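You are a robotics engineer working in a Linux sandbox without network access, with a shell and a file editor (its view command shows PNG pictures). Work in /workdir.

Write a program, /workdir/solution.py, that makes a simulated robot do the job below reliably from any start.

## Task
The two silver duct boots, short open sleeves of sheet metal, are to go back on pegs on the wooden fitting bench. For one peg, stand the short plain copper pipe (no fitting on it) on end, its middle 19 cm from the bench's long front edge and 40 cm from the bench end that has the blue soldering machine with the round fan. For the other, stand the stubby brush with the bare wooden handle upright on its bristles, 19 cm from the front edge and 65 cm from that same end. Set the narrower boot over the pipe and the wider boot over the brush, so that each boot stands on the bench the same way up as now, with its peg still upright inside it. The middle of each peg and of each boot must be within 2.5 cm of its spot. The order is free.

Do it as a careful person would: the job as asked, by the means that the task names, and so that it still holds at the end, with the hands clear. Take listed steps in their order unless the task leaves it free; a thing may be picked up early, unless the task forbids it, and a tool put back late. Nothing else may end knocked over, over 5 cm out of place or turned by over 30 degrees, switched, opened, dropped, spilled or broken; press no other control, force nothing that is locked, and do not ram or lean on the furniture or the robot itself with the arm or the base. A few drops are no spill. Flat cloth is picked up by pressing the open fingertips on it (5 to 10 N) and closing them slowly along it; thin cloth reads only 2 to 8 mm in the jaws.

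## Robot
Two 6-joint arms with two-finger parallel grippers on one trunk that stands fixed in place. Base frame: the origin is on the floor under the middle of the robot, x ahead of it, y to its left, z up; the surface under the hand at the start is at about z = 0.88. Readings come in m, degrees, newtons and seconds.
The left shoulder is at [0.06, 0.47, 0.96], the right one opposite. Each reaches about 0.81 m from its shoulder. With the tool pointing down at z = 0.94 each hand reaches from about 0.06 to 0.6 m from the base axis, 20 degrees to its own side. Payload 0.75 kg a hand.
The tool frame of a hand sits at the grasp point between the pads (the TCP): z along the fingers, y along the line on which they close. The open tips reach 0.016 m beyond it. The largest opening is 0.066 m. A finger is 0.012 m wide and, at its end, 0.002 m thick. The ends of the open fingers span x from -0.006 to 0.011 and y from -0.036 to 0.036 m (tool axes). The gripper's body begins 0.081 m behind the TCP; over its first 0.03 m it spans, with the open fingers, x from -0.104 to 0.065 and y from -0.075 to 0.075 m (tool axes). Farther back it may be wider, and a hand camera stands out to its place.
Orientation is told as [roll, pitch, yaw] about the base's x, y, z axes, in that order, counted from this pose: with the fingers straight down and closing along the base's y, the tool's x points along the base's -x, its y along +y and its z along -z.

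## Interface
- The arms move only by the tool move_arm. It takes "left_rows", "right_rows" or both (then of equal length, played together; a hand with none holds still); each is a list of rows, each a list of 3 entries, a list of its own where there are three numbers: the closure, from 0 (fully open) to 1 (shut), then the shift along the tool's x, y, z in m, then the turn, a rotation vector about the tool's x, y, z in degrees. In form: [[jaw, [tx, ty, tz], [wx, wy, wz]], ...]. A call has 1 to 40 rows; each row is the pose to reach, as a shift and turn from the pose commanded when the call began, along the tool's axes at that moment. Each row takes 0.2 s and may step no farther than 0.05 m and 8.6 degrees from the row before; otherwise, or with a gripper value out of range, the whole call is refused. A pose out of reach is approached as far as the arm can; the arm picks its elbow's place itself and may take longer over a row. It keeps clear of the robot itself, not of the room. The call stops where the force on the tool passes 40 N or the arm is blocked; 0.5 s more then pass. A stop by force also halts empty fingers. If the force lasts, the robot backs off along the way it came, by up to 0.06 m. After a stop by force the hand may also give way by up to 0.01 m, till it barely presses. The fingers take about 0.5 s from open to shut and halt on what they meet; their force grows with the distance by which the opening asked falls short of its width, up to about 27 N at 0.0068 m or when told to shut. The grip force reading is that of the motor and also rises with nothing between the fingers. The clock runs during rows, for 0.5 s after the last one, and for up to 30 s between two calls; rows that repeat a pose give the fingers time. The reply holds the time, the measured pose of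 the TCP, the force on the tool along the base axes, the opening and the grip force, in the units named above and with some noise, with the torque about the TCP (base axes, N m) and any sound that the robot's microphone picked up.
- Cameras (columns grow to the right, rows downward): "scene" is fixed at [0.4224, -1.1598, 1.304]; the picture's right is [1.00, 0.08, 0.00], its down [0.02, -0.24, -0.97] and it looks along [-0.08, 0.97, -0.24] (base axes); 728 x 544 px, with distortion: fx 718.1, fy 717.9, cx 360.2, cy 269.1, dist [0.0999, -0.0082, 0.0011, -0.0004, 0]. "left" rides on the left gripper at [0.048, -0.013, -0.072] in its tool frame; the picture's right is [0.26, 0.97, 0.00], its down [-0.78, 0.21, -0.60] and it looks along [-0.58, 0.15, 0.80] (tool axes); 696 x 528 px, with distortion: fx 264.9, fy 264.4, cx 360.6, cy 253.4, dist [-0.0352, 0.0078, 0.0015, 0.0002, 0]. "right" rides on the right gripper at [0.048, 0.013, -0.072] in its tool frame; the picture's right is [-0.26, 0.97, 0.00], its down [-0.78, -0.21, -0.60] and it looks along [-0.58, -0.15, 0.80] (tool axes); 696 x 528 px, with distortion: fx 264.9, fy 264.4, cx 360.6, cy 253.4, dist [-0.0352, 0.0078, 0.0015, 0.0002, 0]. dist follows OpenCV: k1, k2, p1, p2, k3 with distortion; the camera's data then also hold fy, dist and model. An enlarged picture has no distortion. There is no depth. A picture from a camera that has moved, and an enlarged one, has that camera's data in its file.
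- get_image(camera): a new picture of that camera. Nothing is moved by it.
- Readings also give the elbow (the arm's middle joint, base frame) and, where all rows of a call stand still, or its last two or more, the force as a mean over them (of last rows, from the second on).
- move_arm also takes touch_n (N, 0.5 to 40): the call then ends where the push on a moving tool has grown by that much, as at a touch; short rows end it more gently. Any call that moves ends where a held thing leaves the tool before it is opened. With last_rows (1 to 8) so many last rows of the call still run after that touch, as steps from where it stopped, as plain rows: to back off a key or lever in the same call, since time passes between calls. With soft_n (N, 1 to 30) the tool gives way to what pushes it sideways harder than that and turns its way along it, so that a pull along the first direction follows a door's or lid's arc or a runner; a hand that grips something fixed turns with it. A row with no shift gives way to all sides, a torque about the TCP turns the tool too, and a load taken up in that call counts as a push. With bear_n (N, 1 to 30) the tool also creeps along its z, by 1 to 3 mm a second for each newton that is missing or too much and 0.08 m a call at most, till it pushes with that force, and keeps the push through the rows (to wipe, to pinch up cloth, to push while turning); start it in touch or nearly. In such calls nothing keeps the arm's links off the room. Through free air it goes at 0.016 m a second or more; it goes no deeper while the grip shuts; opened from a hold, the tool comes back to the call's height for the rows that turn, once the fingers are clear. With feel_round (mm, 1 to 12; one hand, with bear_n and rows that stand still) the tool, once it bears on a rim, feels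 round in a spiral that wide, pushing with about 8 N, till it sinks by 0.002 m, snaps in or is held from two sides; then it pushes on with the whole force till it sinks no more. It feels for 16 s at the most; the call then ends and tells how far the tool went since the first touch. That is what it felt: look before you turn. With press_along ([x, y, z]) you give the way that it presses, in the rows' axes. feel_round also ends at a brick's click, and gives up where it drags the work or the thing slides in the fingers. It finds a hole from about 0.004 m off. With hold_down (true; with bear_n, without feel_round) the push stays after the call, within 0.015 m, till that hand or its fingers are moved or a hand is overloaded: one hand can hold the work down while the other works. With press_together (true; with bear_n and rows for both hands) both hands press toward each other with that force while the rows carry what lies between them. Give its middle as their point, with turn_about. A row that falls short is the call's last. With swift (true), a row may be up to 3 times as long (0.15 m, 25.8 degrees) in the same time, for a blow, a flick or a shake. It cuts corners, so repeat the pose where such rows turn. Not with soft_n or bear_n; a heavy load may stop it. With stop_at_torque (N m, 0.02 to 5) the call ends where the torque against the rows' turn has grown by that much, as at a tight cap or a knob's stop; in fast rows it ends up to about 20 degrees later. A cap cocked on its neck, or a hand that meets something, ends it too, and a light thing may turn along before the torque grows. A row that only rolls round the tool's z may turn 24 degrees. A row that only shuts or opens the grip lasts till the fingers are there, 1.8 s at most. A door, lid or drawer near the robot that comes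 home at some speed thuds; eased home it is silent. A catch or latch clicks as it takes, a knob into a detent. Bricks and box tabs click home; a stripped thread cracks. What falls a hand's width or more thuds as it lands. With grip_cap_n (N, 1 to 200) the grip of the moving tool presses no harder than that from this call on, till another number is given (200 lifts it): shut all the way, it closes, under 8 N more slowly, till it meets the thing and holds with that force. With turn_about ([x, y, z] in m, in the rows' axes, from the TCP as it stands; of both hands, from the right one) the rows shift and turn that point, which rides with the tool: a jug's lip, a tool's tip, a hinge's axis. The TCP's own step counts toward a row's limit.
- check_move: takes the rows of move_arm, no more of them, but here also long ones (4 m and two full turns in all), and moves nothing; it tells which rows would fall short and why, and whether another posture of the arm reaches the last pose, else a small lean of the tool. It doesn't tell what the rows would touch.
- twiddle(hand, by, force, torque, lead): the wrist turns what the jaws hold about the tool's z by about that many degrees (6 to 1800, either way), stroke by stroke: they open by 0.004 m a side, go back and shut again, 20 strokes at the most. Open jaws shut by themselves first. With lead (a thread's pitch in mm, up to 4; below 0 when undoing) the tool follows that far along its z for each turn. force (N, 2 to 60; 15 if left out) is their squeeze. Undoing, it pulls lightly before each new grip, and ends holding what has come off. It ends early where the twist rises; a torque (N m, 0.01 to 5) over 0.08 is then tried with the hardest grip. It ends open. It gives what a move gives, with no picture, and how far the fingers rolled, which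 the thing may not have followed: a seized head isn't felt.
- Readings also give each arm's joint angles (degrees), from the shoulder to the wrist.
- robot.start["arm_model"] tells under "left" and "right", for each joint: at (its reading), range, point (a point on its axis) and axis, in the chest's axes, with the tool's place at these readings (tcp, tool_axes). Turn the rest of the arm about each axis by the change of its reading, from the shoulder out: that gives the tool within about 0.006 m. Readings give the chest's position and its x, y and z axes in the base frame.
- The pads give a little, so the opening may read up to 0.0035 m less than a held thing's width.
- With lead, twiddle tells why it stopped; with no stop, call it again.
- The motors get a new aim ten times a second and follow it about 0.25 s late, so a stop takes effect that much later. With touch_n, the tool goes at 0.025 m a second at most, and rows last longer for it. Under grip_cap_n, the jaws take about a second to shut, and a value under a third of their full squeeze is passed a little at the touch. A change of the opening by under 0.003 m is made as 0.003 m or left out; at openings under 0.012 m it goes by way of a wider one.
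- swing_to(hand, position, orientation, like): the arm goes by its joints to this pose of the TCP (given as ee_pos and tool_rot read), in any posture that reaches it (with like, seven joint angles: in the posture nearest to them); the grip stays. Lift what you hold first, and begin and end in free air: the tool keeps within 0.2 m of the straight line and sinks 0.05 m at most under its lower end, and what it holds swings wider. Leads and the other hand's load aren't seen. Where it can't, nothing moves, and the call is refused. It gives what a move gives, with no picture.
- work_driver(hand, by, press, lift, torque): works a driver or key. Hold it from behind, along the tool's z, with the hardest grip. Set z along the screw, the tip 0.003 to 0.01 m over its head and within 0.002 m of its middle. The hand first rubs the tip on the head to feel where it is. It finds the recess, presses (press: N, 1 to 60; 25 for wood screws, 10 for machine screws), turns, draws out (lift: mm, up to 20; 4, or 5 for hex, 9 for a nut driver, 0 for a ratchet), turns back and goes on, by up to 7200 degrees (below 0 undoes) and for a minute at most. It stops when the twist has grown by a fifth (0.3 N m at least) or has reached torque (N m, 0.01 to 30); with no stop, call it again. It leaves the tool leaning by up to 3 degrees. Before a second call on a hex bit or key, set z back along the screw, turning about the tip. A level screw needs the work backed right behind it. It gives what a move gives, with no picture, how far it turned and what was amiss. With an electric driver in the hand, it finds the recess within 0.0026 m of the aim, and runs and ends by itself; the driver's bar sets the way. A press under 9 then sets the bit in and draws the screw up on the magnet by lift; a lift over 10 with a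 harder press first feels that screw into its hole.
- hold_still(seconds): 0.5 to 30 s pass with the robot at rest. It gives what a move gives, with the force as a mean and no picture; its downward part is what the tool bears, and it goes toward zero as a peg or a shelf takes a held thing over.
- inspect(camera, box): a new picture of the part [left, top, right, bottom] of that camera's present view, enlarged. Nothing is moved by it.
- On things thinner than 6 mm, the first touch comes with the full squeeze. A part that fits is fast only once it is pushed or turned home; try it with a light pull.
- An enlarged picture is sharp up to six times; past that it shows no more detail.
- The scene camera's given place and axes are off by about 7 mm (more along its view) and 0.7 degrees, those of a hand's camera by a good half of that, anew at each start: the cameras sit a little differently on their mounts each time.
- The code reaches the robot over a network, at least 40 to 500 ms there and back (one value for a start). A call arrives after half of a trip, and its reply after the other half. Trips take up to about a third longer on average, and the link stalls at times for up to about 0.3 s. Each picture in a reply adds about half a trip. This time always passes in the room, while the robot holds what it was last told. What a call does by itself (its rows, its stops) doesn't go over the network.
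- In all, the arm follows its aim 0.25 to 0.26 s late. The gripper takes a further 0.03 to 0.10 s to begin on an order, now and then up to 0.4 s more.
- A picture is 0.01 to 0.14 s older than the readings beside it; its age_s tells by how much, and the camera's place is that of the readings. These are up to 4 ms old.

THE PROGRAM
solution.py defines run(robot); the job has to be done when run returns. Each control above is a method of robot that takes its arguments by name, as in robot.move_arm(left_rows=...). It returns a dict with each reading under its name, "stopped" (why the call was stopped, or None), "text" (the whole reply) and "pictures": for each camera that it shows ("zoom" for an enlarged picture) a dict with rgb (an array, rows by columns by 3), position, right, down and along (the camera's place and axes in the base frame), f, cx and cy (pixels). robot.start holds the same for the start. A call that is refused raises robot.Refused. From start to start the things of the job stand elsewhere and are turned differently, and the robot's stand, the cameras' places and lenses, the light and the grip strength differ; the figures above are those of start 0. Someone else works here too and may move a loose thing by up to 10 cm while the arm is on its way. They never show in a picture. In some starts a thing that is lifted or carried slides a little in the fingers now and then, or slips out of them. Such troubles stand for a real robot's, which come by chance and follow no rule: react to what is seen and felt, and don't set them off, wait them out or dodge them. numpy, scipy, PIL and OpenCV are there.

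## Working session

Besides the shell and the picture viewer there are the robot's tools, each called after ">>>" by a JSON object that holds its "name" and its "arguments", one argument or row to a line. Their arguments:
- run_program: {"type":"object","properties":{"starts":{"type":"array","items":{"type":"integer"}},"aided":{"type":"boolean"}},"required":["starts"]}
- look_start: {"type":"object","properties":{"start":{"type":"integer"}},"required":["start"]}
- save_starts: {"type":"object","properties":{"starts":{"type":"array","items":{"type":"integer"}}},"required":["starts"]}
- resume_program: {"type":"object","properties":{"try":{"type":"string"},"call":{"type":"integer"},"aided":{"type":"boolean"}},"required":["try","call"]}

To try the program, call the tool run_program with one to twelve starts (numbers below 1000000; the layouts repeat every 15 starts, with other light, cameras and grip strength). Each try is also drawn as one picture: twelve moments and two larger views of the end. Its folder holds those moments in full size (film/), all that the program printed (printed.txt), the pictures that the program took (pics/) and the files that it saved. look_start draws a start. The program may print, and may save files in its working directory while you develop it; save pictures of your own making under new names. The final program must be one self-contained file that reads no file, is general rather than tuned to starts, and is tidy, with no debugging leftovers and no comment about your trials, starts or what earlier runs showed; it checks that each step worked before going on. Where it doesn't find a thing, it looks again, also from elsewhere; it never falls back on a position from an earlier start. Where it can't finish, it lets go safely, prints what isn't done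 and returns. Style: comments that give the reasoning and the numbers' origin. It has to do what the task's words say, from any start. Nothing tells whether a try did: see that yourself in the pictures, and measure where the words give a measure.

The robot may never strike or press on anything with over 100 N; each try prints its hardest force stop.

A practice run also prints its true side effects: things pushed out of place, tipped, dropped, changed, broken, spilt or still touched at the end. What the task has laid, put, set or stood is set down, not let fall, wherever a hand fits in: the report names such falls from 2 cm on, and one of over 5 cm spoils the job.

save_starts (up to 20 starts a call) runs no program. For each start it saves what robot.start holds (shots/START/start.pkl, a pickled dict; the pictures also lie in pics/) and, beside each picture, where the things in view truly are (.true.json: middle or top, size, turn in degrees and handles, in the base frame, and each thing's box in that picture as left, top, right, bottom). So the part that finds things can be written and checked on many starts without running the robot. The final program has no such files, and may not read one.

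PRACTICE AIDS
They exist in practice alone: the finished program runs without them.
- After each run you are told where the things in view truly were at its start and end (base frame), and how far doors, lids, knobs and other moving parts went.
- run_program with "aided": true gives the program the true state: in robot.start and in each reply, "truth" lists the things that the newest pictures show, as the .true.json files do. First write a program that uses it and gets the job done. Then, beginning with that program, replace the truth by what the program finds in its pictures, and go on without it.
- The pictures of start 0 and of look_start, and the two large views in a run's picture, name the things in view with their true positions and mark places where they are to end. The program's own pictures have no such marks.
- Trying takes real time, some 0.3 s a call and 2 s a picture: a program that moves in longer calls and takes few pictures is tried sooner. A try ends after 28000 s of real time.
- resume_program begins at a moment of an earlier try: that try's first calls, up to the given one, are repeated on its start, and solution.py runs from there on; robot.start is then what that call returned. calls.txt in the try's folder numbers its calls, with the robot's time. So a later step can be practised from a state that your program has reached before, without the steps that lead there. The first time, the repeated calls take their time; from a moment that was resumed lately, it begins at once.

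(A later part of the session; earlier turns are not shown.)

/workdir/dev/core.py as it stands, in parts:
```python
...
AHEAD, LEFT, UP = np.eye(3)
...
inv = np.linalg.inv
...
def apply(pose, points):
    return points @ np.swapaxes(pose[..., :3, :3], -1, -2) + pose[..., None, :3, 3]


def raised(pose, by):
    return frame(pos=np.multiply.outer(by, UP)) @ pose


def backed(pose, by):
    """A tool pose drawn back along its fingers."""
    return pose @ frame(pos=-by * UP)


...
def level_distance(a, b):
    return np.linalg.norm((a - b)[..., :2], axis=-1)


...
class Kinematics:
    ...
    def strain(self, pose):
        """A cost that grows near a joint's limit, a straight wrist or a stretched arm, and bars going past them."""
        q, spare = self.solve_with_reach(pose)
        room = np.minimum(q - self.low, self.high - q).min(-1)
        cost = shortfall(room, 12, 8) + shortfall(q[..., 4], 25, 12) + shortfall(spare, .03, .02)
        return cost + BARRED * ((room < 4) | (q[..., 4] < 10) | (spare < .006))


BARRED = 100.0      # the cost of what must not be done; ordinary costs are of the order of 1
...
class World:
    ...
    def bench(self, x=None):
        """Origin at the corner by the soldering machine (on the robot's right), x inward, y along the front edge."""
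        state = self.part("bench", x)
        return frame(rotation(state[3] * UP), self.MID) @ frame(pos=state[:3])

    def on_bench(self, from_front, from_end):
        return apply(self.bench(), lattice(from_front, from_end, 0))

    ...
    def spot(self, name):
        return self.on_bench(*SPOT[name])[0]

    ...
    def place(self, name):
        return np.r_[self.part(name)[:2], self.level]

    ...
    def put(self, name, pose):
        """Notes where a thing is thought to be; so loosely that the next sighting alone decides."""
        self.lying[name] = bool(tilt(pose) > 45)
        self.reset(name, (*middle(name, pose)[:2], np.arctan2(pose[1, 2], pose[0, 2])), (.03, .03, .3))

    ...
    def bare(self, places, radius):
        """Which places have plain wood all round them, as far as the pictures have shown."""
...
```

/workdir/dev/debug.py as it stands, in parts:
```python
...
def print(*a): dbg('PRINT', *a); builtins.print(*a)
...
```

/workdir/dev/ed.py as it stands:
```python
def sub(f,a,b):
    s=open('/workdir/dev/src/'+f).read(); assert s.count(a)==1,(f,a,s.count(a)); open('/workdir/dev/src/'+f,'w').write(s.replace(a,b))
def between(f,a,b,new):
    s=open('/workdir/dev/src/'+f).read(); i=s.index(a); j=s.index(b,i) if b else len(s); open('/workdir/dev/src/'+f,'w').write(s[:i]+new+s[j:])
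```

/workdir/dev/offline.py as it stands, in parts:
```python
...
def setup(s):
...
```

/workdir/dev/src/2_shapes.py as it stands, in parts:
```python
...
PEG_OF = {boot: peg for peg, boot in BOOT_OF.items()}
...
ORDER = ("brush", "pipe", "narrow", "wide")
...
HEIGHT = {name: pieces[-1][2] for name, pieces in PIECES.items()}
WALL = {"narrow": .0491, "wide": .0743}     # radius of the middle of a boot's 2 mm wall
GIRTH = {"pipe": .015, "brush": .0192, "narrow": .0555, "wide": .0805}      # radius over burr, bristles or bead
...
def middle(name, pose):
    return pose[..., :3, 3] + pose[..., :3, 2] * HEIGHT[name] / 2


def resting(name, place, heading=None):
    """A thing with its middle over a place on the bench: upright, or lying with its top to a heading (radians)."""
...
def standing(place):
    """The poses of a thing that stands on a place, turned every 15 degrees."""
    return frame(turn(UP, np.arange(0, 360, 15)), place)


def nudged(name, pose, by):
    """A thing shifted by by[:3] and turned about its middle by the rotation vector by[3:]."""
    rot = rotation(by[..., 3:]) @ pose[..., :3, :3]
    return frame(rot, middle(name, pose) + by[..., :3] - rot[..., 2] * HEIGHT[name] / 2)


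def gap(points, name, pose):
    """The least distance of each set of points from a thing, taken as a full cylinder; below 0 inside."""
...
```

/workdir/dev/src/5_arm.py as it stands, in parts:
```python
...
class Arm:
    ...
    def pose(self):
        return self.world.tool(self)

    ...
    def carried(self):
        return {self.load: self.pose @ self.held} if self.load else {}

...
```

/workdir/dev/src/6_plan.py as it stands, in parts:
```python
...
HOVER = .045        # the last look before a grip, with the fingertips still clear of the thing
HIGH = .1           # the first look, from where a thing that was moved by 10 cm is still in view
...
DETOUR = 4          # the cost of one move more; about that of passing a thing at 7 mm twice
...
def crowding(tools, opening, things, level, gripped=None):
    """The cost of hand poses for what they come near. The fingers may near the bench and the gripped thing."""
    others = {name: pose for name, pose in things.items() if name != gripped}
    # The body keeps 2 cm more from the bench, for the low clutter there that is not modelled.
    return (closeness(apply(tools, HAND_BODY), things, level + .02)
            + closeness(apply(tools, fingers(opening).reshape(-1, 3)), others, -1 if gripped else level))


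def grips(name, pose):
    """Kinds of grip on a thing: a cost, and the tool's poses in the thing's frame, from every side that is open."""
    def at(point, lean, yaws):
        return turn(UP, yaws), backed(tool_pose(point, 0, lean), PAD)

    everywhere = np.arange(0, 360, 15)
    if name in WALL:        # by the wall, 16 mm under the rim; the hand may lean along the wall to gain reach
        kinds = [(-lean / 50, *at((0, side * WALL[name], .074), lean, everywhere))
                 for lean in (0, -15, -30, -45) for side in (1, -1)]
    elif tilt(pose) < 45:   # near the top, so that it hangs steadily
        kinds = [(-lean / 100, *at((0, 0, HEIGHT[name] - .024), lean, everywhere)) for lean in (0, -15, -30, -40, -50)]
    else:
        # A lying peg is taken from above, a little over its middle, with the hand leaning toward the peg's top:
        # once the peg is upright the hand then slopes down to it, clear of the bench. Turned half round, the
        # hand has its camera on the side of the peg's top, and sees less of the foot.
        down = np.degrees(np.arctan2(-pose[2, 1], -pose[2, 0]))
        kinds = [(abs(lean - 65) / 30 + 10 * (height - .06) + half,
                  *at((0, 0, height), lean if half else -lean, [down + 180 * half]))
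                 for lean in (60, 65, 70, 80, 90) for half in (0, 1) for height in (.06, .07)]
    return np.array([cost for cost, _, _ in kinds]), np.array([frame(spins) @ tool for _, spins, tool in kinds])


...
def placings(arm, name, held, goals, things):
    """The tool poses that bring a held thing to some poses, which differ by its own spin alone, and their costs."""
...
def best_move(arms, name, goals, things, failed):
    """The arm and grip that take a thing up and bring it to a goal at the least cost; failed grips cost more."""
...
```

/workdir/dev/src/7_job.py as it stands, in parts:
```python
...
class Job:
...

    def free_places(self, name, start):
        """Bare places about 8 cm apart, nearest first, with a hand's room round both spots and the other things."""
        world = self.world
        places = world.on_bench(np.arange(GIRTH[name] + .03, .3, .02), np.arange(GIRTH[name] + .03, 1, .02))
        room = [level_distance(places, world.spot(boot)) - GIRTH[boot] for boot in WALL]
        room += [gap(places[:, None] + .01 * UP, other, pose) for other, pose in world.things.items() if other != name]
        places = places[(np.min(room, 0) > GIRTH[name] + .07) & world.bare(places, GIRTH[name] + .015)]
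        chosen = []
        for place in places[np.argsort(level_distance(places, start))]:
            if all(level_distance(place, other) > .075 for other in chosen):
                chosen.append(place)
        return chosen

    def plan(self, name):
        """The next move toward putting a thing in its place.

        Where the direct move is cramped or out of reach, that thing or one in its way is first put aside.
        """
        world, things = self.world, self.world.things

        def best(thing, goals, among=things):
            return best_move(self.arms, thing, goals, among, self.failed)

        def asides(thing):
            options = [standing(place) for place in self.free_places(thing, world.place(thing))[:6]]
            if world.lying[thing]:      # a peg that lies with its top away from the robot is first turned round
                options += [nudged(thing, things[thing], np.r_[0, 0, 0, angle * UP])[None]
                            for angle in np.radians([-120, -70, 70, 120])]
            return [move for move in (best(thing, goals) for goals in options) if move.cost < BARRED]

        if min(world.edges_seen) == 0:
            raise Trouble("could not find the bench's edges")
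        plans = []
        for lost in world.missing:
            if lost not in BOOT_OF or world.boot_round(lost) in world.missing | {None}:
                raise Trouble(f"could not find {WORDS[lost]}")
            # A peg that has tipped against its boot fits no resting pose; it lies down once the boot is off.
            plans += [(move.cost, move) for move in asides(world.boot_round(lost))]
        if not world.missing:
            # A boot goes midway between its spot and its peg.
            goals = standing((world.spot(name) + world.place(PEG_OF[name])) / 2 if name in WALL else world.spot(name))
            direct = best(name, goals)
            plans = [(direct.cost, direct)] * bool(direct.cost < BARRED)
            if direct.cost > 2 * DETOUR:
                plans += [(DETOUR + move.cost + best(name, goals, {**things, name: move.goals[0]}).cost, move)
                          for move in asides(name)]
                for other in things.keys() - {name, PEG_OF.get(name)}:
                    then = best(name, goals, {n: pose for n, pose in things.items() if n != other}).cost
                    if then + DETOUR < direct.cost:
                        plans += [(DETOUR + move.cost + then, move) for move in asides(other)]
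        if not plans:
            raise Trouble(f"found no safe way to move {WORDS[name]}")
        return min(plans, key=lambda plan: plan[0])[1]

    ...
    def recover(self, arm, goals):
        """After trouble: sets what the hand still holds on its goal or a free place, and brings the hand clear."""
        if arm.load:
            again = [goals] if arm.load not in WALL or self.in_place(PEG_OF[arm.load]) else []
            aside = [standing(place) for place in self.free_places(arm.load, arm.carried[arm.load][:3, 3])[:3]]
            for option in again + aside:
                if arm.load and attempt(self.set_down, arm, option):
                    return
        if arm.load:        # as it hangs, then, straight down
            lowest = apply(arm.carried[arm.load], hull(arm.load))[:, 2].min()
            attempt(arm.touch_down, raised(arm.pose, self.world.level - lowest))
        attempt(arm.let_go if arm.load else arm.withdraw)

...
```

```bash
cd /workdir/dev; cat debug.py build.sh f.sh snap.py offline.py data.py ed.py; ls; ls ..
```

```text
# ================================================================ debug tail (dev only)
import pickle, builtins, traceback, time
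_OUT = open('out.txt', 'w'); _LOG = []; _TRUE = {}; _T = [0]
_NAMES={'pipe':'rough pipe end','brush':'paste brush','narrow':'hundred millimetre duct collar','wide':'hundred and fifty millimetre duct collar'}
np.set_printoptions(suppress=True, linewidth=250, precision=1)
def dbg(*a): builtins.print(f"{_T[0]:6.1f} #{len(_LOG)}", *a, file=_OUT, flush=True)
def print(*a): dbg('PRINT', *a); builtins.print(*a)
def _slim(r): return {**r, 'pictures': {c: {k: v for k, v in p.items() if k != 'rgb'} for c, p in r.get('pictures', {}).items()}}
class _Spy:
    def __init__(s, robot): s.r = robot; s.start = robot.start; s.Refused = robot.Refused; s.note(robot.start)
    def note(s, r):
        _T[0] = r.get('time', _T[0])
        for t in r.get('truth', []):
            for n, f in _NAMES.items():
                if t['name'] == f: _TRUE[n] = t
    def __getattr__(s, k):
        def call(**kw):
            r = getattr(s.r, k)(**kw); _LOG.append((k, kw, _slim(r))); s.note(r); return r
        return call
def _wrap(cls, name, after=None, before=None):
    f = getattr(cls, name); static = isinstance(cls.__dict__[name], staticmethod)
    def g(*a, **k):
        if before: before(*a, **k)
        r = f(*a, **k)
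        if after: after(r, *a, **k)
        return r
    setattr(cls, name, staticmethod(g) if static else g)
def _terr(n, pose):
    if n not in _TRUE: return ''
    return f"e{(middle(n, pose) - _TRUE[n]['centre']) * 1000} t{tilt(pose):.0f}/{_TRUE[n]['tilt']}"
def _follow(r, arm, poses):
    far, ang = apart(arm.pose, poses[-1]); rep = _LOG[-1][2]
    dbg('   mv', arm.side[0], len(poses), (arm.pose[:3, 3] * 1000).round(), 'err', (arm.pose - poses[-1])[:3, 3] * 1000, f'{ang:.1f}', 'F', np.round(rep[arm.side + '_contact_force']), 'w', arm.opening)
def _look(r, arm):
    w = arm.world
    dbg(' look', arm.side[0], 'edges', w.edges_seen, 'bench', np.r_[w.bench()[:3, 3], w.part('bench')[3]] * 1000, '|', 'cam', (w.tool(arm) @ [.048, 0, -.072, 1])[:3] * 1000 // 1, *[f"{n}{'L' * w.lying[n]} {w.place(n)[:2] * 1000} {_terr(n, w.pose(n))} |" for n in sorted(r)], *[f"HELD {n} {_terr(n, p)} tilt {tilt(p):.1f}" for n, p in arm.carried.items()], *(['MISSING', *w.missing] if w.missing else []))
_wrap(Arm, 'follow', _follow); _SNAP = {}
def _snap(arm):
    w = arm.world
    _SNAP[len(_LOG)] = dict(x=w.x.copy(), cov=w.cov.copy(), lying=dict(w.lying), missing=set(w.missing), edges=list(w.edges_seen), side=arm.side, shown=w.shown.copy(), wooden=w.wooden.copy(), load=arm.load, held=arm.held, q=arm.q, reading=arm.reading, opening=arm.opening)
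_wrap(Arm, 'look', _look, _snap)
_wrap(Arm, 'set_opening', lambda r, arm, o: dbg('   jaw', o, arm.opening))
_wrap(View, 'find', lambda r, v, n, homes, s: dbg(f'      fit {n} n={homes.size // 16} m{r.merit:.2f} q{r.quality:.2f} s{r.share:.2f} t{r.tints[0]:.2f}/{r.tints[-1]:.2f} tilt{tilt(r.pose):.0f}', (middle(n, r.pose) * 1000).round()))
_wrap(World, 'update', lambda r, w, m: r or dbg('      gate rejects', m.__qualname__.split('.')[1]))
_wrap(Job, 'plan', lambda r, j, n: dbg('PLAN', n, '->', r.name, (r.goals[0][:3, 3] * 1000).round(), len(r.goals), f'cost {r.cost:.1f}', r.arm.side, 'open', r.opening, 'q', r.arm.kinematics.solve(r.tool).round(), f'lean {180 - tilt(r.tool):.0f}'))
_wrap(Arm, 'touch_down', lambda r, a, g: dbg('   down at', ((a.pose - g)[:3, 3] * 1000).round(1), 'lead', a.lead, 'F', _LOG[-1][2][a.side + '_contact_force']))
for _n in ('set_down', 'touch_down', 'let_go', 'survey', 'park', 'recover'):
    _wrap(Job if hasattr(Job, _n) else Arm, _n, before=lambda *a, _n=_n, **k: dbg('STEP', _n))
_run = run
def run(robot):
    spy = _Spy(robot); t = time.process_time()
    try: _run(spy)
    except Exception: dbg('CRASH', traceback.format_exc()); raise
    finally:
        dbg('END cpu', round(time.process_time() - t), 'MB', __import__('resource').getrusage(0).ru_maxrss // 1000)
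        pickle.dump((_slim(robot.start), _LOG, _SNAP), open('log.pkl', 'wb'))
cd /workdir/dev; cat src/*.py > core.py
if [ "$1" = final ]; then cp core.py ../solution.py; else cat core.py debug.py > ../solution.py; fi
# usage: f.sh RUN FROM TO [grep -v pattern]
awk -v a=${2:-0} -v b=${3:-9999} '{n=substr($2,2)+0} n>=a&&n<=b' /workdir/runs/$1/out.txt | grep -Ev "${4:-XXXX}" | sed -e 's/edges \[[^]]*\] bench \[[^]]*\] |//' -e 's/  */ /g' -e 's/\[ /[/g' -e 's/\. / /g' | cut -c1-200
"""dev: rebuild world/arm/view at a recorded look"""
import pickle,time,glob
from core import *
from draw import *
np.set_printoptions(suppress=True,linewidth=200,precision=2)
NAMES={'pipe':'rough pipe end','brush':'paste brush','narrow':'hundred millimetre duct collar','wide':'hundred and fifty millimetre duct collar'}
class R: pass
_c={}
def load(run):
    if run not in _c: _c.clear(); _c[run]=pickle.load(open(f'/workdir/runs/{run}/log.pkl','rb'))
    return _c[run]
def at(run,n):
    """n = the #number printed on the look line"""
    start,LOG,SNAP=load(run); s=SNAP[n-1]; rep=LOG[n-1][2]
    k=sum(e[0]=='get_image' for e in LOG[:n-1]); f=sorted(glob.glob(f'/workdir/runs/{run}/pics/*.png'))[3+k]
    rep={**rep,'pictures':{s['side']:{**rep['pictures'][s['side']],'rgb':cv2.imread(f)[...,::-1].copy()}}}
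    r=R(); r.start=start; r.get_image=lambda camera: rep
    j=Job(r); w=j.world; w.x,w.cov,w.lying,w.missing,w.edges_seen=s['x'].copy(),s['cov'].copy(),dict(s['lying']),set(s['missing']),list(s['edges'])
    w.shown,w.wooden=s['shown'].copy(),s['wooden'].copy()
    a=[a for a in j.arms if a.side==s['side']][0]
    a.load,a.held,a.q,a.reading,a.opening=s['load'],s['held'],s['q'],s['reading'],s['opening']
    return j,w,a,rep
def view_at(run,n):
    j,w,a,rep=at(run,n); v=View(rep['pictures'][a.side],a.reading,a.opening); v.pose=w.camera(a,v); v.things={**w.things,**a.carried}
    return j,w,a,v
def pics(run,ns,out='/tmp/s.png',cols=3,scale=1,over=True):
    ims=[]
    for n in ns:
        j,w,a,v=view_at(run,n); im=overlay(v,list(v.things.items())) if over else v.rgb.copy()
        im=cv2.resize(im,None,fx=scale,fy=scale,interpolation=cv2.INTER_AREA)[...,::-1].copy()
        cv2.putText(im,f'{run} #{n}',(5,18),0,.55,(0,0,0),3);cv2.putText(im,f'{run} #{n}',(5,18),0,.55,(0,255,255),1); ims.append(im)
    grid(ims,out,min(cols,len(ims)))
if __name__=='__main__':
    import sys; pics(sys.argv[1],[int(n) for n in sys.argv[2].split(',')],over=len(sys.argv)<4)
import pickle,time,json,glob
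from core import *
np.set_printoptions(suppress=True,linewidth=200,precision=1)
from data import CORNER,NAMES,tpose
class R: pass
def setup(s):
    r=R(); r.start=pickle.load(open(f'/workdir/shots/{s}/start.pkl','rb'))
    j=Job(r); w=j.world; w.reset('bench',(*(CORNER[s]-w.MID),0),(.01,)*4)
    for f in glob.glob(f'/workdir/shots/{s}/pics/*.true.json'):
        d=json.load(open(f)); d=d if isinstance(d,list) else d.get('things',d)
        for t in d:
            for n,full in NAMES.items():
                if t['name']==full: w.put(n,tpose(n,t))
    w.bare=lambda p,r: np.ones(len(p),bool)
    return j,w
"""dev: load recorded pictures with truth"""
import pickle,numpy as np,sys,glob
sys.path.insert(0,'/workdir/dev')
from motion import *
NAMES={'pipe':'rough pipe end','brush':'paste brush','narrow':'hundred millimetre duct collar','wide':'hundred and fifty millimetre duct collar'}
H={'pipe':.11,'brush':.085,'narrow':.09,'wide':.09}
CORNER={}
for l,(x,y) in enumerate([(.25,-.58),(.2,-.58),(.2,-.58),(.25,-.58),(.2,-.58),(.25,-.58),(.2,-.53),(.2,-.63),(.25,-.53),(.25,-.63),(.2,-.58),(.25,-.58),(.2,-.58),(.25,-.58),(.2,-.58)]): CORNER[l]=np.array([x,y,.88])
def tpose(n,t):
    R=np.eye(3)
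    if t['tilt']>45: R=turn(UP,t['yaw']-90)@turn([0,1,0],90)
    return frame(R,np.array(t['centre'])-R[:,2]*H[n]/2)
def load(run):
    s=int(run.split('start')[-1]); L=pickle.load(open(run+'/log.pkl','rb')); out=[]; tr={}
    def note(r):
        for t in r.get('truth',[]):
            for n,f in NAMES.items():
                if t['name']==f: tr[n]=t
    note(L[0][1])
    for e in L:
        if e[0]=='pic':
            note(e[4])
            if e[1]!='scene':
                r=e[5]
                out.append(dict(start=s,side=e[1],tag=e[2],tool=e[3],pic=e[4]['pictures'][e[1]],width=r[e[1]+'_grip_width'],q=r[e[1]+'_joint angles'],truth={n:tpose(n,t) for n,t in tr.items()},tilt={n:t['tilt'] for n,t in tr.items()},corner=CORNER[s%15]))
    return out
def all_aided():
    return [load(r) for r in ['/workdir/runs/004_start1']+sorted(glob.glob('/workdir/runs/005_start*'))]
def sub(f,a,b):
    s=open('/workdir/dev/src/'+f).read(); assert s.count(a)==1,(f,a,s.count(a)); open('/workdir/dev/src/'+f,'w').write(s.replace(a,b))
def between(f,a,b,new):
    s=open('/workdir/dev/src/'+f).read(); i=s.index(a); j=s.index(b,i) if b else len(s); open('/workdir/dev/src/'+f,'w').write(s[:i]+new+s[j:])
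aided1.py
build.sh
calib_tail.py
core.py
data.py
debug.py
draw.py
ds.pkl
ds.py
ed.py
f.sh
filt.py
gs.py
meas.py
motion.py
offline.py
pnp.py
replay.py
shape.py
sheet.py
snap.py
src
src_v1
t.py
t_edge.py
t_lying.py
t_map.py
t_plan.py
vision.py
dev
pics
runs
shots
solution.py
start0
```

```bash
cd /workdir/dev; sh build.sh; cat > t_why.py <<'E'
from offline import *
j,w=setup(0); w.missing=set(); w.edges_seen=[2,2]
print({n:w.place(n) for n in ORDER})
for pos in [(.44,.07),(.35,-.05),(.33,.2)]:
  for hd in (0,30,60,90,180):
    w.put('brush',resting('brush',np.r_[pos,.88],np.array(np.radians(hd))))
    things={'brush':w.pose('brush')}
    o=[]
    o.append(best_move(j.arms,'brush',standing(w.spot('brush')),things,[]).cost)
    for a in np.radians([-120,-70,70,120]):
        g=nudged('brush',things['brush'],np.r_[0,0,0,a*UP])[None]
        o.append(best_move(j.arms,'brush',g,things,[]).cost)
    print(pos,hd,np.array(o))
arm=j.arms[1]; pose=things['brush']; base,ways=grips('brush',pose); t=pose@ways[:,0]
print(base); print(t[:,:3,3]*1000); print(crowding(t,.066,things,.88,'brush')); print(arm.kinematics.strain(t))
print(placings(arm,'brush',inv(ways)[:,0],g,things)[1].T)
E
python3 t_why.py
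```

```text
{'brush': array([ 0.3, -0.1,  0.9]), 'pipe': array([ 0.4, -0.2,  0.9]), 'narrow': array([ 0.5, -0.3,  0.9]), 'wide': array([0.4, 0.2, 0.9])}
(0.44, 0.07) 0 [326.7 212.8 419.4 211.1 211.7]
(0.44, 0.07) 30 [218.2 311.4 415.  105.5 106.6]
(0.44, 0.07) 60 [  1.2 312.  209.2   2.    1.7]
(0.44, 0.07) 90 [  1.3 311.3   4.1   2.1   1.9]
(0.44, 0.07) 180 [  1.3   1.8   2.1   4.5 311.5]
(0.35, -0.05) 0 [114.2   3.5   1.8   1.8   2.1]
(0.35, -0.05) 30 [121.    2.9   2.6   2.6   2.9]
(0.35, -0.05) 60 [  1.3 103.2 102.9   2.    1.9]
(0.35, -0.05) 90 [1.4 2.6 2.3 2.  2.7]
(0.35, -0.05) 180 [1.3 1.9 1.9 2.1 1.7]
(0.33, 0.2) 0 [0.8 0.7 0.5 0.5 0.9]
(0.33, 0.2) 30 [1.  0.8 0.6 0.6 1.5]
(0.33, 0.2) 60 [1.1 0.9 0.6 1.6 1.4]
(0.33, 0.2) 90 [1.3 1.  0.8 1.9 1.6]
(0.33, 0.2) 180 [1.3 1.6 1.9 0.8 1. ]
[0.2 0.3 1.2 1.3 0.  0.1 1.  1.1 0.2 0.3 1.2 1.3 0.5 0.6 1.5 1.6 0.8 0.9 1.8 1.9]
[[308.6 200.  900.3]
 [298.6 200.  899.5]
 [308.6 200.  900.3]
 [298.6 200.  899.5]
 [309.1 200.  900.6]
 [299.2 200.  899.8]
 [309.1 200.  900.6]
 [299.2 200.  899.8]
 [309.7 200.  900.9]
 [299.7 200.  900.1]
 [309.7 200.  900.9]
 [299.7 200.  900.1]
 [310.8 200.  901.3]
 [300.8 200.  900.5]
 [310.8 200.  901.3]
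 [300.8 200.  900.5]
 [312.  200.  901.5]
 [302.1 200.  900.7]
 [312.  200.  901.5]
 [302.1 200.  900.7]]
[0.3 0.4 0.1 0.2 0.  0.  0.  0.  0.  0.  0.  0.  0.  0.  0.  0.  0.  0.  0.  0. ]
[0. 0. 0. 0. 0. 0. 0. 0. 0. 0. 0. 0. 0. 0. 0. 0. 0. 0. 0. 0.]
[[0.3 0.5 1.6 1.6 0.  0.  1.5 1.5 0.  0.  1.5 1.5 0.  0.  1.1 1.2 0.  0.  0.6 0.7]]
```

```bash
cd /workdir/dev; cat > /tmp/e.py <<'E'
from ed import *
between('6_plan.py',"        # A lying peg is taken from above","    return np.array([cost for",'''        # A lying peg is taken from above, a little over its middle. With the hand leaning toward the peg's top (a
        # lean under 90), it slopes down to the peg once that is upright, clear of the bench; the other leans serve
        # to fetch it nearer. Turned half round, the hand has its camera by the peg's top and sees less of the foot.
        down = np.degrees(np.arctan2(-pose[2, 1], -pose[2, 0]))
        kinds = [(abs(lean - 65) / 30 + 10 * (height - .06) + half,
                  *at((0, 0, height), lean if half else -lean, [down + 180 * half]))
                 for lean in (60, 65, 70, 80, 90, 110, 130) for half in (0, 1) for height in (.06, .07)]
''')
between('7_job.py',"    def free_places","    def plan",'''    def free_places(self, name, start, radius):
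        """Bare places about 8 cm apart, nearest first, with a hand's room round both spots and the other things."""
        world = self.world
        places = world.on_bench(np.arange(radius + .03, .3, .02), np.arange(radius + .03, 1, .02))
        room = [level_distance(places, world.spot(boot)) - GIRTH[boot] for boot in WALL]
        room += [gap(places[:, None] + .01 * UP, other, pose) for other, pose in world.things.items() if other != name]
        places = places[(np.min(room, 0) > GIRTH[name] + .07) & world.bare(places, radius + .015)]
        chosen = []
        for place in places[np.argsort(level_distance(places, start))]:
            if all(level_distance(place, other) > .075 for other in chosen):
                chosen.append(place)
        return chosen

''')
between('7_job.py',"        def asides(thing):","        if min(world.edges_seen) == 0",'''        def asides(thing):
            start = world.place(thing)
            options = [standing(place) for place in self.free_places(thing, start, GIRTH[thing])[:6]]
            if world.lying[thing]:      # to be stood up, a peg may first have to lie with its top toward the robot
                options += [resting(thing, place, np.radians([heading])) for heading in (120, 180, 240)
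                            for place in self.free_places(thing, start, HEIGHT[thing] / 2)[:4]]
            return [move for move in (best(thing, goals) for goals in options) if move.cost < BARRED]

''')
between('7_job.py',"            plans = [(direct.cost, direct)] * bool","        if not plans:",'''            plans = [(direct.cost, direct)] if direct.cost < BARRED else []
            for other in things.keys() - {PEG_OF.get(name)} if direct.cost > 2 * DETOUR else ():
                rest = {n: pose for n, pose in things.items() if n != other}
                if other == name or best(name, goals, rest).cost + DETOUR < direct.cost:
                    plans += [(DETOUR + move.cost + best(name, goals, {**rest, other: move.goals[0]}).cost, move)
                              for move in asides(other)]
            plans = [plan for plan in plans if plan[0] <= direct.cost]
''')
sub('7_job.py',"""            aside = [standing(place) for place in self.free_places(arm.load, arm.carried[arm.load][:3, 3])[:3]]
""","""            places = self.free_places(arm.load, arm.carried[arm.load][:3, 3], GIRTH[arm.load])
            aside = [standing(place) for place in places[:3]]
""")
E
python3 /tmp/e.py 2>&1 || PYTHONPATH=$PYTHONPATH:. python3 /tmp/e.py; sh build.sh; (time python3 t_plan.py 1 75) > /tmp/p1.txt 2>&1 & (python3 t_plan.py 2 75) > /tmp/p2.txt 2>&1; wait; cat /tmp/p1.txt /tmp/p2.txt | sed -e 's/array//g' -e 's/  */ /g' | cut -c1-330
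```

```text
Traceback (most recent call last):
  File "/tmp/e.py", line 1, in <module>
    from ed import *
ModuleNotFoundError: No module named 'ed'
5 FAIL found no safe way to move the brush {'brush': ([387., 37., -19.]), 'pipe': ([ 405., -180., 0.]), 'narrow': ([ 365., -366., nan]), 'wide': ([387., 255., nan])}
5 brush:r1.0 FAIL found no safe way to move the copper pipe {'brush': ([ 389., -130., nan]), 'pipe': ([ 526., -167., 37.]), 'narrow': ([ 365., -366., nan]), 'wide': ([387., 255., nan])}
bad 2 of 75 [ 0 1 1 0 64 9]

real	1m23.096s
user	1m15.575s
sys	0m7.820s
4 FAIL found no safe way to move the brush {'brush': ([395., 32., -6.]), 'pipe': ([ 355., -180., 0.]), 'narrow': ([ 303., -401., nan]), 'wide': ([304., 293., nan])}
10 FAIL found no safe way to move the brush {'brush': ([259., -40., 15.]), 'pipe': ([ 355., -180., 0.]), 'narrow': ([ 286., -323., nan]), 'wide': ([310., 210., nan])}
11 FAIL found no safe way to move the brush {'brush': ([430., -82., 16.]), 'pipe': ([ 405., -180., 0.]), 'narrow': ([ 311., -359., nan]), 'wide': ([443., 313., nan])}
12 FAIL found no safe way to move the brush {'brush': ([411., 48., -29.]), 'pipe': ([ 379., -157., 178.]), 'narrow': ([ 429., -407., nan]), 'wide': ([304., 205., nan])}
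5 FAIL found no safe way to move the brush {'brush': ([374., -70., 28.]), 'pipe': ([ 498., -178., 82.]), 'narrow': ([ 365., -366., nan]), 'wide': ([387., 255., nan])}
11 FAIL found no safe way to move the brush {'brush': ([468., -63., -44.]), 'pipe': ([ 405., -180., 0.]), 'narrow': ([ 336., -298., nan]), 'wide': ([443., 313., nan])}
5 FAIL found no safe way to move the brush {'brush': ([510., 91., 63.]), 'pipe': ([ 421., -132., -177.]), 'narrow': ([ 365., -366., nan]), 'wide': ([387., 255., nan])}
7 FAIL found no safe way to move the brush {'brush': ([ 333., -112., 8.]), 'pipe': ([ 355., -230., 0.]), 'narrow': ([ 345., -434., nan]), 'wide': ([262., 211., nan])}
11 FAIL found no safe way to move the brush {'brush': ([455., 42., -7.]), 'pipe': ([ 409., -212., 132.]), 'narrow': ([ 336., -298., nan]), 'wide': ([443., 313., nan])}
1 brush:l0.3 FAIL found no safe way to move the copper pipe {'brush': ([290., -58., nan]), 'pipe': ([ 461., -156., 34.]), 'narrow': ([ 299., -358., nan]), 'wide': ([309., 310., nan])}
4 FAIL found no safe way to move the brush {'brush': ([265., -87., 33.]), 'pipe': ([ 320., -222., 18.]), 'narrow': ([ 299., -311., nan]), 'wide': ([304., 293., nan])}
11 FAIL found no safe way to move the brush {'brush': ([437., -65., 10.]), 'pipe': ([ 405., -180., 0.]), 'narrow': ([ 349., -396., nan]), 'wide': ([443., 313., nan])}
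bad 12 of 75 [ 0 11 1 0 49 13 1]
```

```bash
cd /workdir/dev; cat > t_why.py <<'E'
from offline import *
def case(s,**kw):
    j,w=setup(s); w.missing=set(); w.edges_seen=[2,2]
    w.bare=lambda p,r: ~((apply(inv(w.bench()),p)[:,0]>.325-r)&(apply(inv(w.bench()),p)[:,1]>.64-r))
    for n,v in kw.items(): w.put(n,resting(n,np.r_[v[0]/1000,v[1]/1000,.88],np.array(np.radians(v[2])) if len(v)>2 else None))
    n=list(kw)[0]; things=w.things; pose=things[n]
    print(s,kw); base,ways=grips(n,pose); t=pose@ways[:,0]
    print(' crowd',(crowding(t,.05,things,.88,n)+crowding(backed(t,HOVER),.05,things,.88,n))[::2].round())
    for arm in j.arms:
        print(' ',arm.side,'strain',sum(arm.kinematics.strain(x) for x in (t,raised(t,.045),backed(t,HIGH)))[::2].round())
    for r in (GIRTH[n],HEIGHT[n]/2): print(' places',(np.array(j.free_places(n,w.place(n),r))[...,:2]*1000).round().tolist())
case(10,brush=(259,-40,15),pipe=(355,-180,0))
case(4,brush=(395,32,-6))
case(11,brush=(430,-82,16))
case(11,brush=(455,42,-7))
case(1,pipe=(461,-156,34),brush=(390,70))
case(5,pipe=(526,-167,37))
E
python3 t_why.py
```

```text
10 {'brush': (259, -40, 15), 'pipe': (355, -180, 0)}
 crowd [0. 0. 0. 0. 0. 0. 0. 0. 0. 0. 0. 0. 0. 1.]
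  right strain [117. 117. 111. 111. 107. 107.   0.   0.   0.   0.   0.   0.   0.   0.]
  left strain [108. 108. 107. 107. 106. 106. 104. 104. 102. 102.   1.   1.   0.   0.]
 places [[249.0, -31.0], [489.0, -71.0], [489.0, 209.0], [489.0, -291.0], [429.0, -351.0], [469.0, 289.0], [249.0, 369.0], [389.0, -431.0], [409.0, 349.0], [249.0, -471.0], [329.0, 389.0], [489.0, -411.0], [329.0, -491.0], [489.0, 369.0], [449.0, -491.0]]
 places [[272.0, -67.0], [493.0, -67.0], [433.0, -327.0], [413.0, -407.0], [453.0, 313.0], [493.0, -387.0], [272.0, -467.0], [373.0, 373.0], [272.0, 393.0], [353.0, -467.0], [453.0, 393.0], [473.0, -467.0]]
4 {'brush': (395, 32, -6)}
 crowd [0. 0. 0. 0. 0. 0. 0. 0. 0. 0. 0. 0. 0. 1.]
  right strain [433. 433. 416. 416. 400. 400. 369. 369. 344. 344. 310. 310.   0.   0.]
  left strain [401. 401. 381. 381. 362. 362. 331. 331. 209. 209.   0.   0.   0.   0.]
 places [[489.0, -71.0], [289.0, -71.0], [489.0, 209.0], [489.0, 289.0], [489.0, -291.0], [469.0, 369.0], [449.0, -371.0], [389.0, -431.0], [469.0, -451.0], [249.0, -451.0], [329.0, -491.0], [409.0, -511.0], [489.0, -531.0], [249.0, -531.0]]
 places [[493.0, -67.0], [272.0, -67.0], [493.0, -287.0], [453.0, 393.0], [433.0, -367.0], [493.0, -427.0], [393.0, -447.0], [312.0, -467.0], [453.0, -507.0]]
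11 {'brush': (430, -82, 16)}
 crowd [0. 0. 0. 0. 0. 0. 0. 0. 0. 0. 0. 0. 0. 1.]
  right strain [420. 420. 393. 393. 368. 368. 329. 329. 106. 106.   0.   0.   0.   0.]
  left strain [514. 514. 498. 498. 483. 483. 453. 453. 425. 425. 380. 380. 351. 351.]
 places [[339.0, -71.0], [539.0, -71.0], [539.0, -291.0], [479.0, -351.0], [299.0, 169.0], [539.0, -411.0], [439.0, -431.0], [359.0, -451.0], [499.0, -491.0], [419.0, -511.0], [299.0, -511.0], [299.0, 409.0]]
 places [[322.0, -67.0], [542.0, -67.0], [542.0, -287.0], [483.0, -347.0], [322.0, 193.0], [542.0, -407.0], [423.0, -427.0], [342.0, -447.0], [483.0, -487.0], [402.0, -507.0]]
11 {'brush': (455, 42, -7)}
 crowd [0. 0. 0. 0. 0. 0. 0. 0. 0. 0. 0. 0. 0. 1.]
  right strain [543. 543. 518. 518. 493. 493. 447. 447. 406. 406. 344. 344. 313. 313.]
  left strain [478. 478. 448. 448. 420. 420. 371. 371. 334. 334.   0.   0.   0.   0.]
 places [[539.0, -71.0], [339.0, -71.0], [319.0, 189.0], [539.0, -291.0], [479.0, -351.0], [299.0, 409.0], [539.0, -411.0], [459.0, -431.0], [379.0, -451.0], [299.0, -451.0], [519.0, -491.0], [439.0, -511.0], [359.0, -531.0]]
 places [[542.0, -67.0], [322.0, -67.0], [322.0, 193.0], [542.0, -287.0], [483.0, -347.0], [542.0, -407.0], [462.0, -427.0], [382.0, -447.0], [523.0, -487.0], [442.0, -507.0], [322.0, -507.0]]
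1 {'pipe': (461, -156, 34), 'brush': (390, 70)}
 crowd [  0.   0.   0.   0.   0.   0.   0.   0.   0.   0.   0.   0.   2. 104.]
  right strain [371. 371. 348. 348. 227. 330. 105. 312.   0. 308.   0. 306.   1.   1.]
  left strain [582. 582. 580. 580. 579. 579. 578. 578. 579. 579. 587. 587. 602. 602.]
 places [[485.0, -75.0], [485.0, -295.0], [285.0, -75.0], [245.0, -155.0], [485.0, -375.0], [245.0, -235.0], [465.0, -455.0], [405.0, -515.0], [485.0, -535.0], [465.0, 225.0], [325.0, -515.0], [245.0, -495.0], [485.0, 305.0], [465.0, 385.0]]
 places [[485.0, -75.0], [485.0, -295.0], [285.0, -75.0], [485.0, -375.0], [465.0, -455.0], [445.0, 405.0]]
5 {'pipe': (526, -167, 37)}
 crowd [  0.   0.   0.   0.   0.   0.   0.   0.   0.   0.   0.   0.   2. 208.]
  right strain [437. 437. 403. 403. 373. 375. 328. 334. 104. 311.   0. 306.   0.   1.]
  left strain [730. 730. 727. 727. 725. 725. 723. 723. 724. 724. 730. 730. 745. 745.]
 places [[535.0, -75.0], [535.0, -295.0], [535.0, -375.0], [295.0, -175.0], [315.0, -55.0], [535.0, -455.0], [455.0, -475.0], [535.0, -535.0], [375.0, -515.0], [295.0, -495.0], [535.0, 345.0], [475.0, 405.0], [315.0, 405.0]]
 places [[535.0, -75.0], [535.0, -295.0], [535.0, -375.0], [535.0, -455.0], [455.0, -475.0], [495.0, 385.0]]
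```

```bash
cd /workdir/dev; python3 - <<'E'
from ed import *
sub('7_job.py','''            if world.lying[thing]:      # to be stood up, a peg may first have to lie with its top toward the robot
                options += [resting(thing, place, np.radians([heading])) for heading in (120, 180, 240)
                            for place in self.free_places(thing, start, HEIGHT[thing] / 2)[:4]]
''','''            if world.lying[thing]:      # far out, the wrist cannot stand a peg up from every heading
                options += [resting(thing, place, np.radians([heading])) for heading in range(0, 360, 45)
                            for place in self.free_places(thing, start, HEIGHT[thing] / 2)]
''')
E
sh build.sh; (time python3 t_plan.py 1 75) > /tmp/p1.txt 2>&1 & (python3 t_plan.py 2 75) > /tmp/p2.txt 2>&1; wait; cat /tmp/p1.txt /tmp/p2.txt | sed -e 's/array//g' -e 's/  */ /g' | cut -c1-330
```

```text
5 brush:l2.2~ FAIL found no safe way to move the brush {'brush': ([387., 37., -19.]), 'pipe': ([ 405., -180., 0.]), 'narrow': ([ 365., -366., nan]), 'wide': ([387., 255., nan])}
bad 1 of 75 [ 0 0 1 0 64 10]

real	2m5.401s
user	1m53.229s
sys	0m9.673s
5 FAIL found no safe way to move the brush {'brush': ([510., 91., 63.]), 'pipe': ([ 421., -132., -177.]), 'narrow': ([ 365., -366., nan]), 'wide': ([387., 255., nan])}
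bad 1 of 75 [ 0 1 0 0 49 23 2]
```

>>> {"name": "run_program", "arguments": {
  "starts": [30,31,32,33,39,37],
  "aided": true
}}

```text
start 30: the program ran to its end; ended at 287 s after 139 calls; force stops 0; side effects: none; picture: runs/010_start30/film.png
truly, at the start (base frame, m): rough pipe end middle [0.405, -0.18, 0.893], turned 90.0 degrees; fitting bench top [0.38, 0.7, 0.88], turned 90.0 degrees; paste brush middle [0.338, -0.098, 0.922], turned 1.0 degrees; hundred millimetre duct collar middle [0.489, -0.27, 0.925], turned 87.0 degrees; hundred and fifty millimetre duct collar middle [0.417, 0.247, 0.925], turned 121.0 degrees; lugged cable middle [0.605, 0.138, 0.891], turned -90.0 degrees; sleeved cable middle [0.605, 0.282, 0.891], turned -90.0 degrees; lugged cable middle [0.65, 0.138, 0.891], turned -90.0 degrees; forty millimetre plastic elbow middle [0.4, 0.48, 0.902], turned 90.0 degrees; cable tray middle [0.65, 0.21, 0.89], turned -90.0 degrees
truly, at the end (base frame, m): rough pipe end middle [0.44, -0.186, 0.935], turned -149.0 degrees; paste brush middle [0.443, 0.068, 0.922], turned 31.0 degrees; hundred millimetre duct collar middle [0.438, -0.178, 0.925], turned 113.0 degrees; hundred and fifty millimetre duct collar middle [0.442, 0.069, 0.925], turned 127.0 degrees; sleeved cable middle [0.605, 0.282, 0.891], turned -90.0 degrees; solder reel middle [0.65, -0.46, 0.9], turned 90.0 degrees; press joint middle [0.581, 0.65, 0.898], turned -89.0 degrees
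truly, parts that move: spark button slides from 0 (shut) to 4 (open) mm: -0 at the start, -0 to -0 on the way, -0 at the end; extractor switch turns from 0 (shut) to 90 (open) degrees: 0 at the start, 0 to 0 on the way, 0 at the end; hearth gas knob turns from 0 (shut) to 180 (open) degrees: 0 at the start, 0 to 0 on the way, 0 at the end

start 31: the program ran to its end; ended at 255 s after 151 calls; force stops 0; side effects: none; picture: runs/010_start31/film.png
truly, at the start (base frame, m): rough pipe end middle [0.355, -0.18, 0.893], turned 90.0 degrees; paste brush middle [0.29, -0.058, 0.922], turned -100.0 degrees; hundred millimetre duct collar middle [0.336, -0.368, 0.925], turned -64.0 degrees; hundred and fifty millimetre duct collar middle [0.309, 0.31, 0.925], turned 174.0 degrees; lugged cable middle [0.555, 0.138, 0.891], turned -90.0 degrees; lugged cable middle [0.6, 0.138, 0.891], turned -90.0 degrees; sleeved cable middle [0.555, 0.282, 0.891], turned -90.0 degrees; cable tray middle [0.6, 0.21, 0.89], turned -90.0 degrees; lugged cable middle [0.645, 0.138, 0.891], turned -90.0 degrees; sleeved cable middle [0.6, 0.282, 0.891], turned -90.0 degrees
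truly, at the end (base frame, m): rough pipe end middle [0.393, -0.182, 0.935], turned 60.0 degrees; paste brush middle [0.389, 0.07, 0.922], turned -65.0 degrees; hundred millimetre duct collar middle [0.386, -0.179, 0.925], turned -19.0 degrees; hundred and fifty millimetre duct collar middle [0.388, 0.072, 0.925], turned 157.0 degrees; forty millimetre plastic elbow middle [0.35, 0.48, 0.902], turned 90.0 degrees; sleeved cable middle [0.555, 0.282, 0.891], turned -90.0 degrees; solder reel middle [0.6, -0.46, 0.9], turned 90.0 degrees; press joint middle [0.531, 0.65, 0.898], turned -89.0 degrees; sleeved cable middle [0.6, 0.282, 0.891], turned -90.0 degrees; press joint middle [0.577, 0.65, 0.898], turned -91.0 degrees
Trouble: there is no room to set the narrower boot down
Trouble: the wider boot slipped out of the fingers

start 32: the program ran to its end; ended at 287 s after 142 calls; force stops 0; side effects: none; picture: runs/010_start32/film.png
truly, at the start (base frame, m): rough pipe end middle [0.355, -0.18, 0.893], turned 90.0 degrees; paste brush middle [0.284, -0.074, 0.922], turned 108.0 degrees; hundred millimetre duct collar middle [0.308, -0.389, 0.925], turned 31.0 degrees; hundred and fifty millimetre duct collar middle [0.307, 0.238, 0.925], turned -99.0 degrees; solder reel middle [0.6, -0.46, 0.9], turned 90.0 degrees; flux brush middle [0.71, -0.39, 0.92], turned 90.0 degrees; lugged cable middle [0.555, 0.138, 0.891], turned -90.0 degrees; open flux tin middle [0.7, -0.48, 0.895], turned 90.0 degrees; lugged cable middle [0.6, 0.138, 0.891], turned -90.0 degrees; sleeved cable middle [0.555, 0.282, 0.891], turned -90.0 degrees; cable tray middle [0.6, 0.21, 0.89], turned -90.0 degrees; lugged cable middle [0.645, 0.138, 0.891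], turned -90.0 degrees; sleeved cable middle [0.6, 0.282, 0.891], turned -90.0 degrees
truly, at the end (base frame, m): rough pipe end middle [0.393, -0.176, 0.935], turned 60.0 degrees; paste brush middle [0.395, 0.075, 0.922], turned 153.0 degrees; hundred millimetre duct collar middle [0.389, -0.183, 0.925], turned 23.0 degrees; hundred and fifty millimetre duct collar middle [0.391, 0.073, 0.925], turned -83.0 degrees; forty millimetre plastic elbow middle [0.35, 0.48, 0.902], turned 90.0 degrees; sleeved cable middle [0.555, 0.282, 0.891], turned -90.0 degrees; solder reel middle [0.6, -0.46, 0.9], turned 90.0 degrees; sleeved cable middle [0.6, 0.282, 0.891], turned -90.0 degrees

start 33: the program ran to its end; ended at 263 s after 139 calls; force stops 0; side effects: none; picture: runs/010_start33/film.png
truly, at the start (base frame, m): rough pipe end middle [0.405, -0.18, 0.893], turned 90.0 degrees; paste brush middle [0.382, -0.116, 0.922], turned -106.0 degrees; hundred millimetre duct collar middle [0.489, -0.385, 0.925], turned -141.0 degrees; hundred and fifty millimetre duct collar middle [0.38, 0.194, 0.925], turned 8.0 degrees; lugged cable middle [0.605, 0.138, 0.891], turned -90.0 degrees; lugged cable middle [0.65, 0.138, 0.891], turned -90.0 degrees; sleeved cable middle [0.605, 0.282, 0.891], turned -90.0 degrees; cable tray middle [0.65, 0.21, 0.89], turned -90.0 degrees
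truly, at the end (base frame, m): rough pipe end middle [0.437, -0.174, 0.935], turned 44.0 degrees; paste brush middle [0.445, 0.073, 0.922], turned -92.0 degrees; hundred millimetre duct collar middle [0.441, -0.181, 0.925], turned -94.0 degrees; hundred and fifty millimetre duct collar middle [0.448, 0.072, 0.925], turned -8.0 degrees; sleeved cable middle [0.605, 0.282, 0.891], turned -90.0 degrees; solder reel middle [0.65, -0.46, 0.9], turned 90.0 degrees
truly, parts that move: spark button slides from 0 (shut) to 4 (open) mm: -0 at the start, -0 to -0 on the way, -0 at the end; hearth gas knob turns from 0 (shut) to 180 (open) degrees: 0 at the start, 0 to 0 on the way, 0 at the end

start 39: the program ran to its end; ended at 265 s after 143 calls; force stops 0; side effects: none; picture: runs/010_start39/film.png
truly, at the start (base frame, m): rough pipe end middle [0.405, -0.23, 0.893], turned 90.0 degrees; fitting bench top [0.38, 0.65, 0.88], turned 90.0 degrees; paste brush middle [0.357, -0.174, 0.922], turned 55.0 degrees; hundred millimetre duct collar middle [0.42, -0.332, 0.925], turned 126.0 degrees; hundred and fifty millimetre duct collar middle [0.389, 0.219, 0.925], turned -135.0 degrees; lugged cable middle [0.605, 0.088, 0.891], turned -90.0 degrees; solder reel middle [0.65, -0.51, 0.9], turned 90.0 degrees; sleeved cable middle [0.605, 0.232, 0.891], turned -90.0 degrees; lugged cable middle [0.65, 0.088, 0.891], turned -90.0 degrees; forty millimetre plastic elbow middle [0.4, 0.43, 0.902], turned 90.0 degrees; cable tray middle [0.65, 0.16, 0.89], turned -90.0 degrees; flux brush middle [0.76, -0.44, 0.92], turned 90.0 degrees; sleeved cable middle [0.65, 0.232, 0.891], turned -90.0 degrees; lugged cable middle [0.695, 0.088, 0.891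], turned -90.0 degrees
truly, at the end (base frame, m):

start 37: the program ran to its end; ended at 304 s after 169 calls; force stops 0; side effects: none; picture: runs/010_start37/film.png
truly, at the start (base frame, m): rough pipe end middle [0.355, -0.23, 0.893], turned 90.0 degrees; paste brush middle [0.303, -0.065, 0.922], turned -51.0 degrees; hundred millimetre duct collar middle [0.345, -0.434, 0.925], turned 53.0 degrees; hundred and fifty millimetre duct collar middle [0.262, 0.211, 0.925], turned -1.0 degrees; lugged cable middle [0.555, 0.088, 0.891], turned -90.0 degrees; lugged cable middle [0.6, 0.088, 0.891], turned -90.0 degrees; cable tray middle [0.6, 0.16, 0.89], turned -90.0 degrees; sleeved cable middle [0.555, 0.232, 0.891], turned -90.0 degrees; lugged cable middle [0.645, 0.088, 0.891], turned -90.0 degrees; sleeved cable middle [0.6, 0.232, 0.891], turned -90.0 degrees; solder reel middle [0.6, -0.51, 0.9], turned 90.0 degrees; forty millimetre plastic elbow middle [0.35, 0.43, 0.902], turned 90.0 degrees
truly, at the end (base frame, m): rough pipe end middle [0.392, -0.228, 0.935], turned 60.0 degrees; paste brush middle [0.392, 0.018, 0.922], turned -36.0 degrees; hundred millimetre duct collar middle [0.385, -0.223, 0.925], turned 74.0 degrees; hundred and fifty millimetre duct collar middle [0.393, 0.02, 0.925], turned 38.0 degrees; forty millimetre plastic elbow middle [0.35, 0.43, 0.902], turned 90.0 degrees; solder reel middle [0.6, -0.51, 0.9], turned 90.0 degrees; sleeved cable middle [0.555, 0.232, 0.891], turned -90.0 degrees; sleeved cable middle [0.6, 0.232, 0.891], turned -90.0 degrees; joint tray middle [0.6, 0.6, 0.89], turned -90.0 degrees
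Trouble: there is no room to set the narrower boot down
Trouble: there is no room to set the narrower boot down
```

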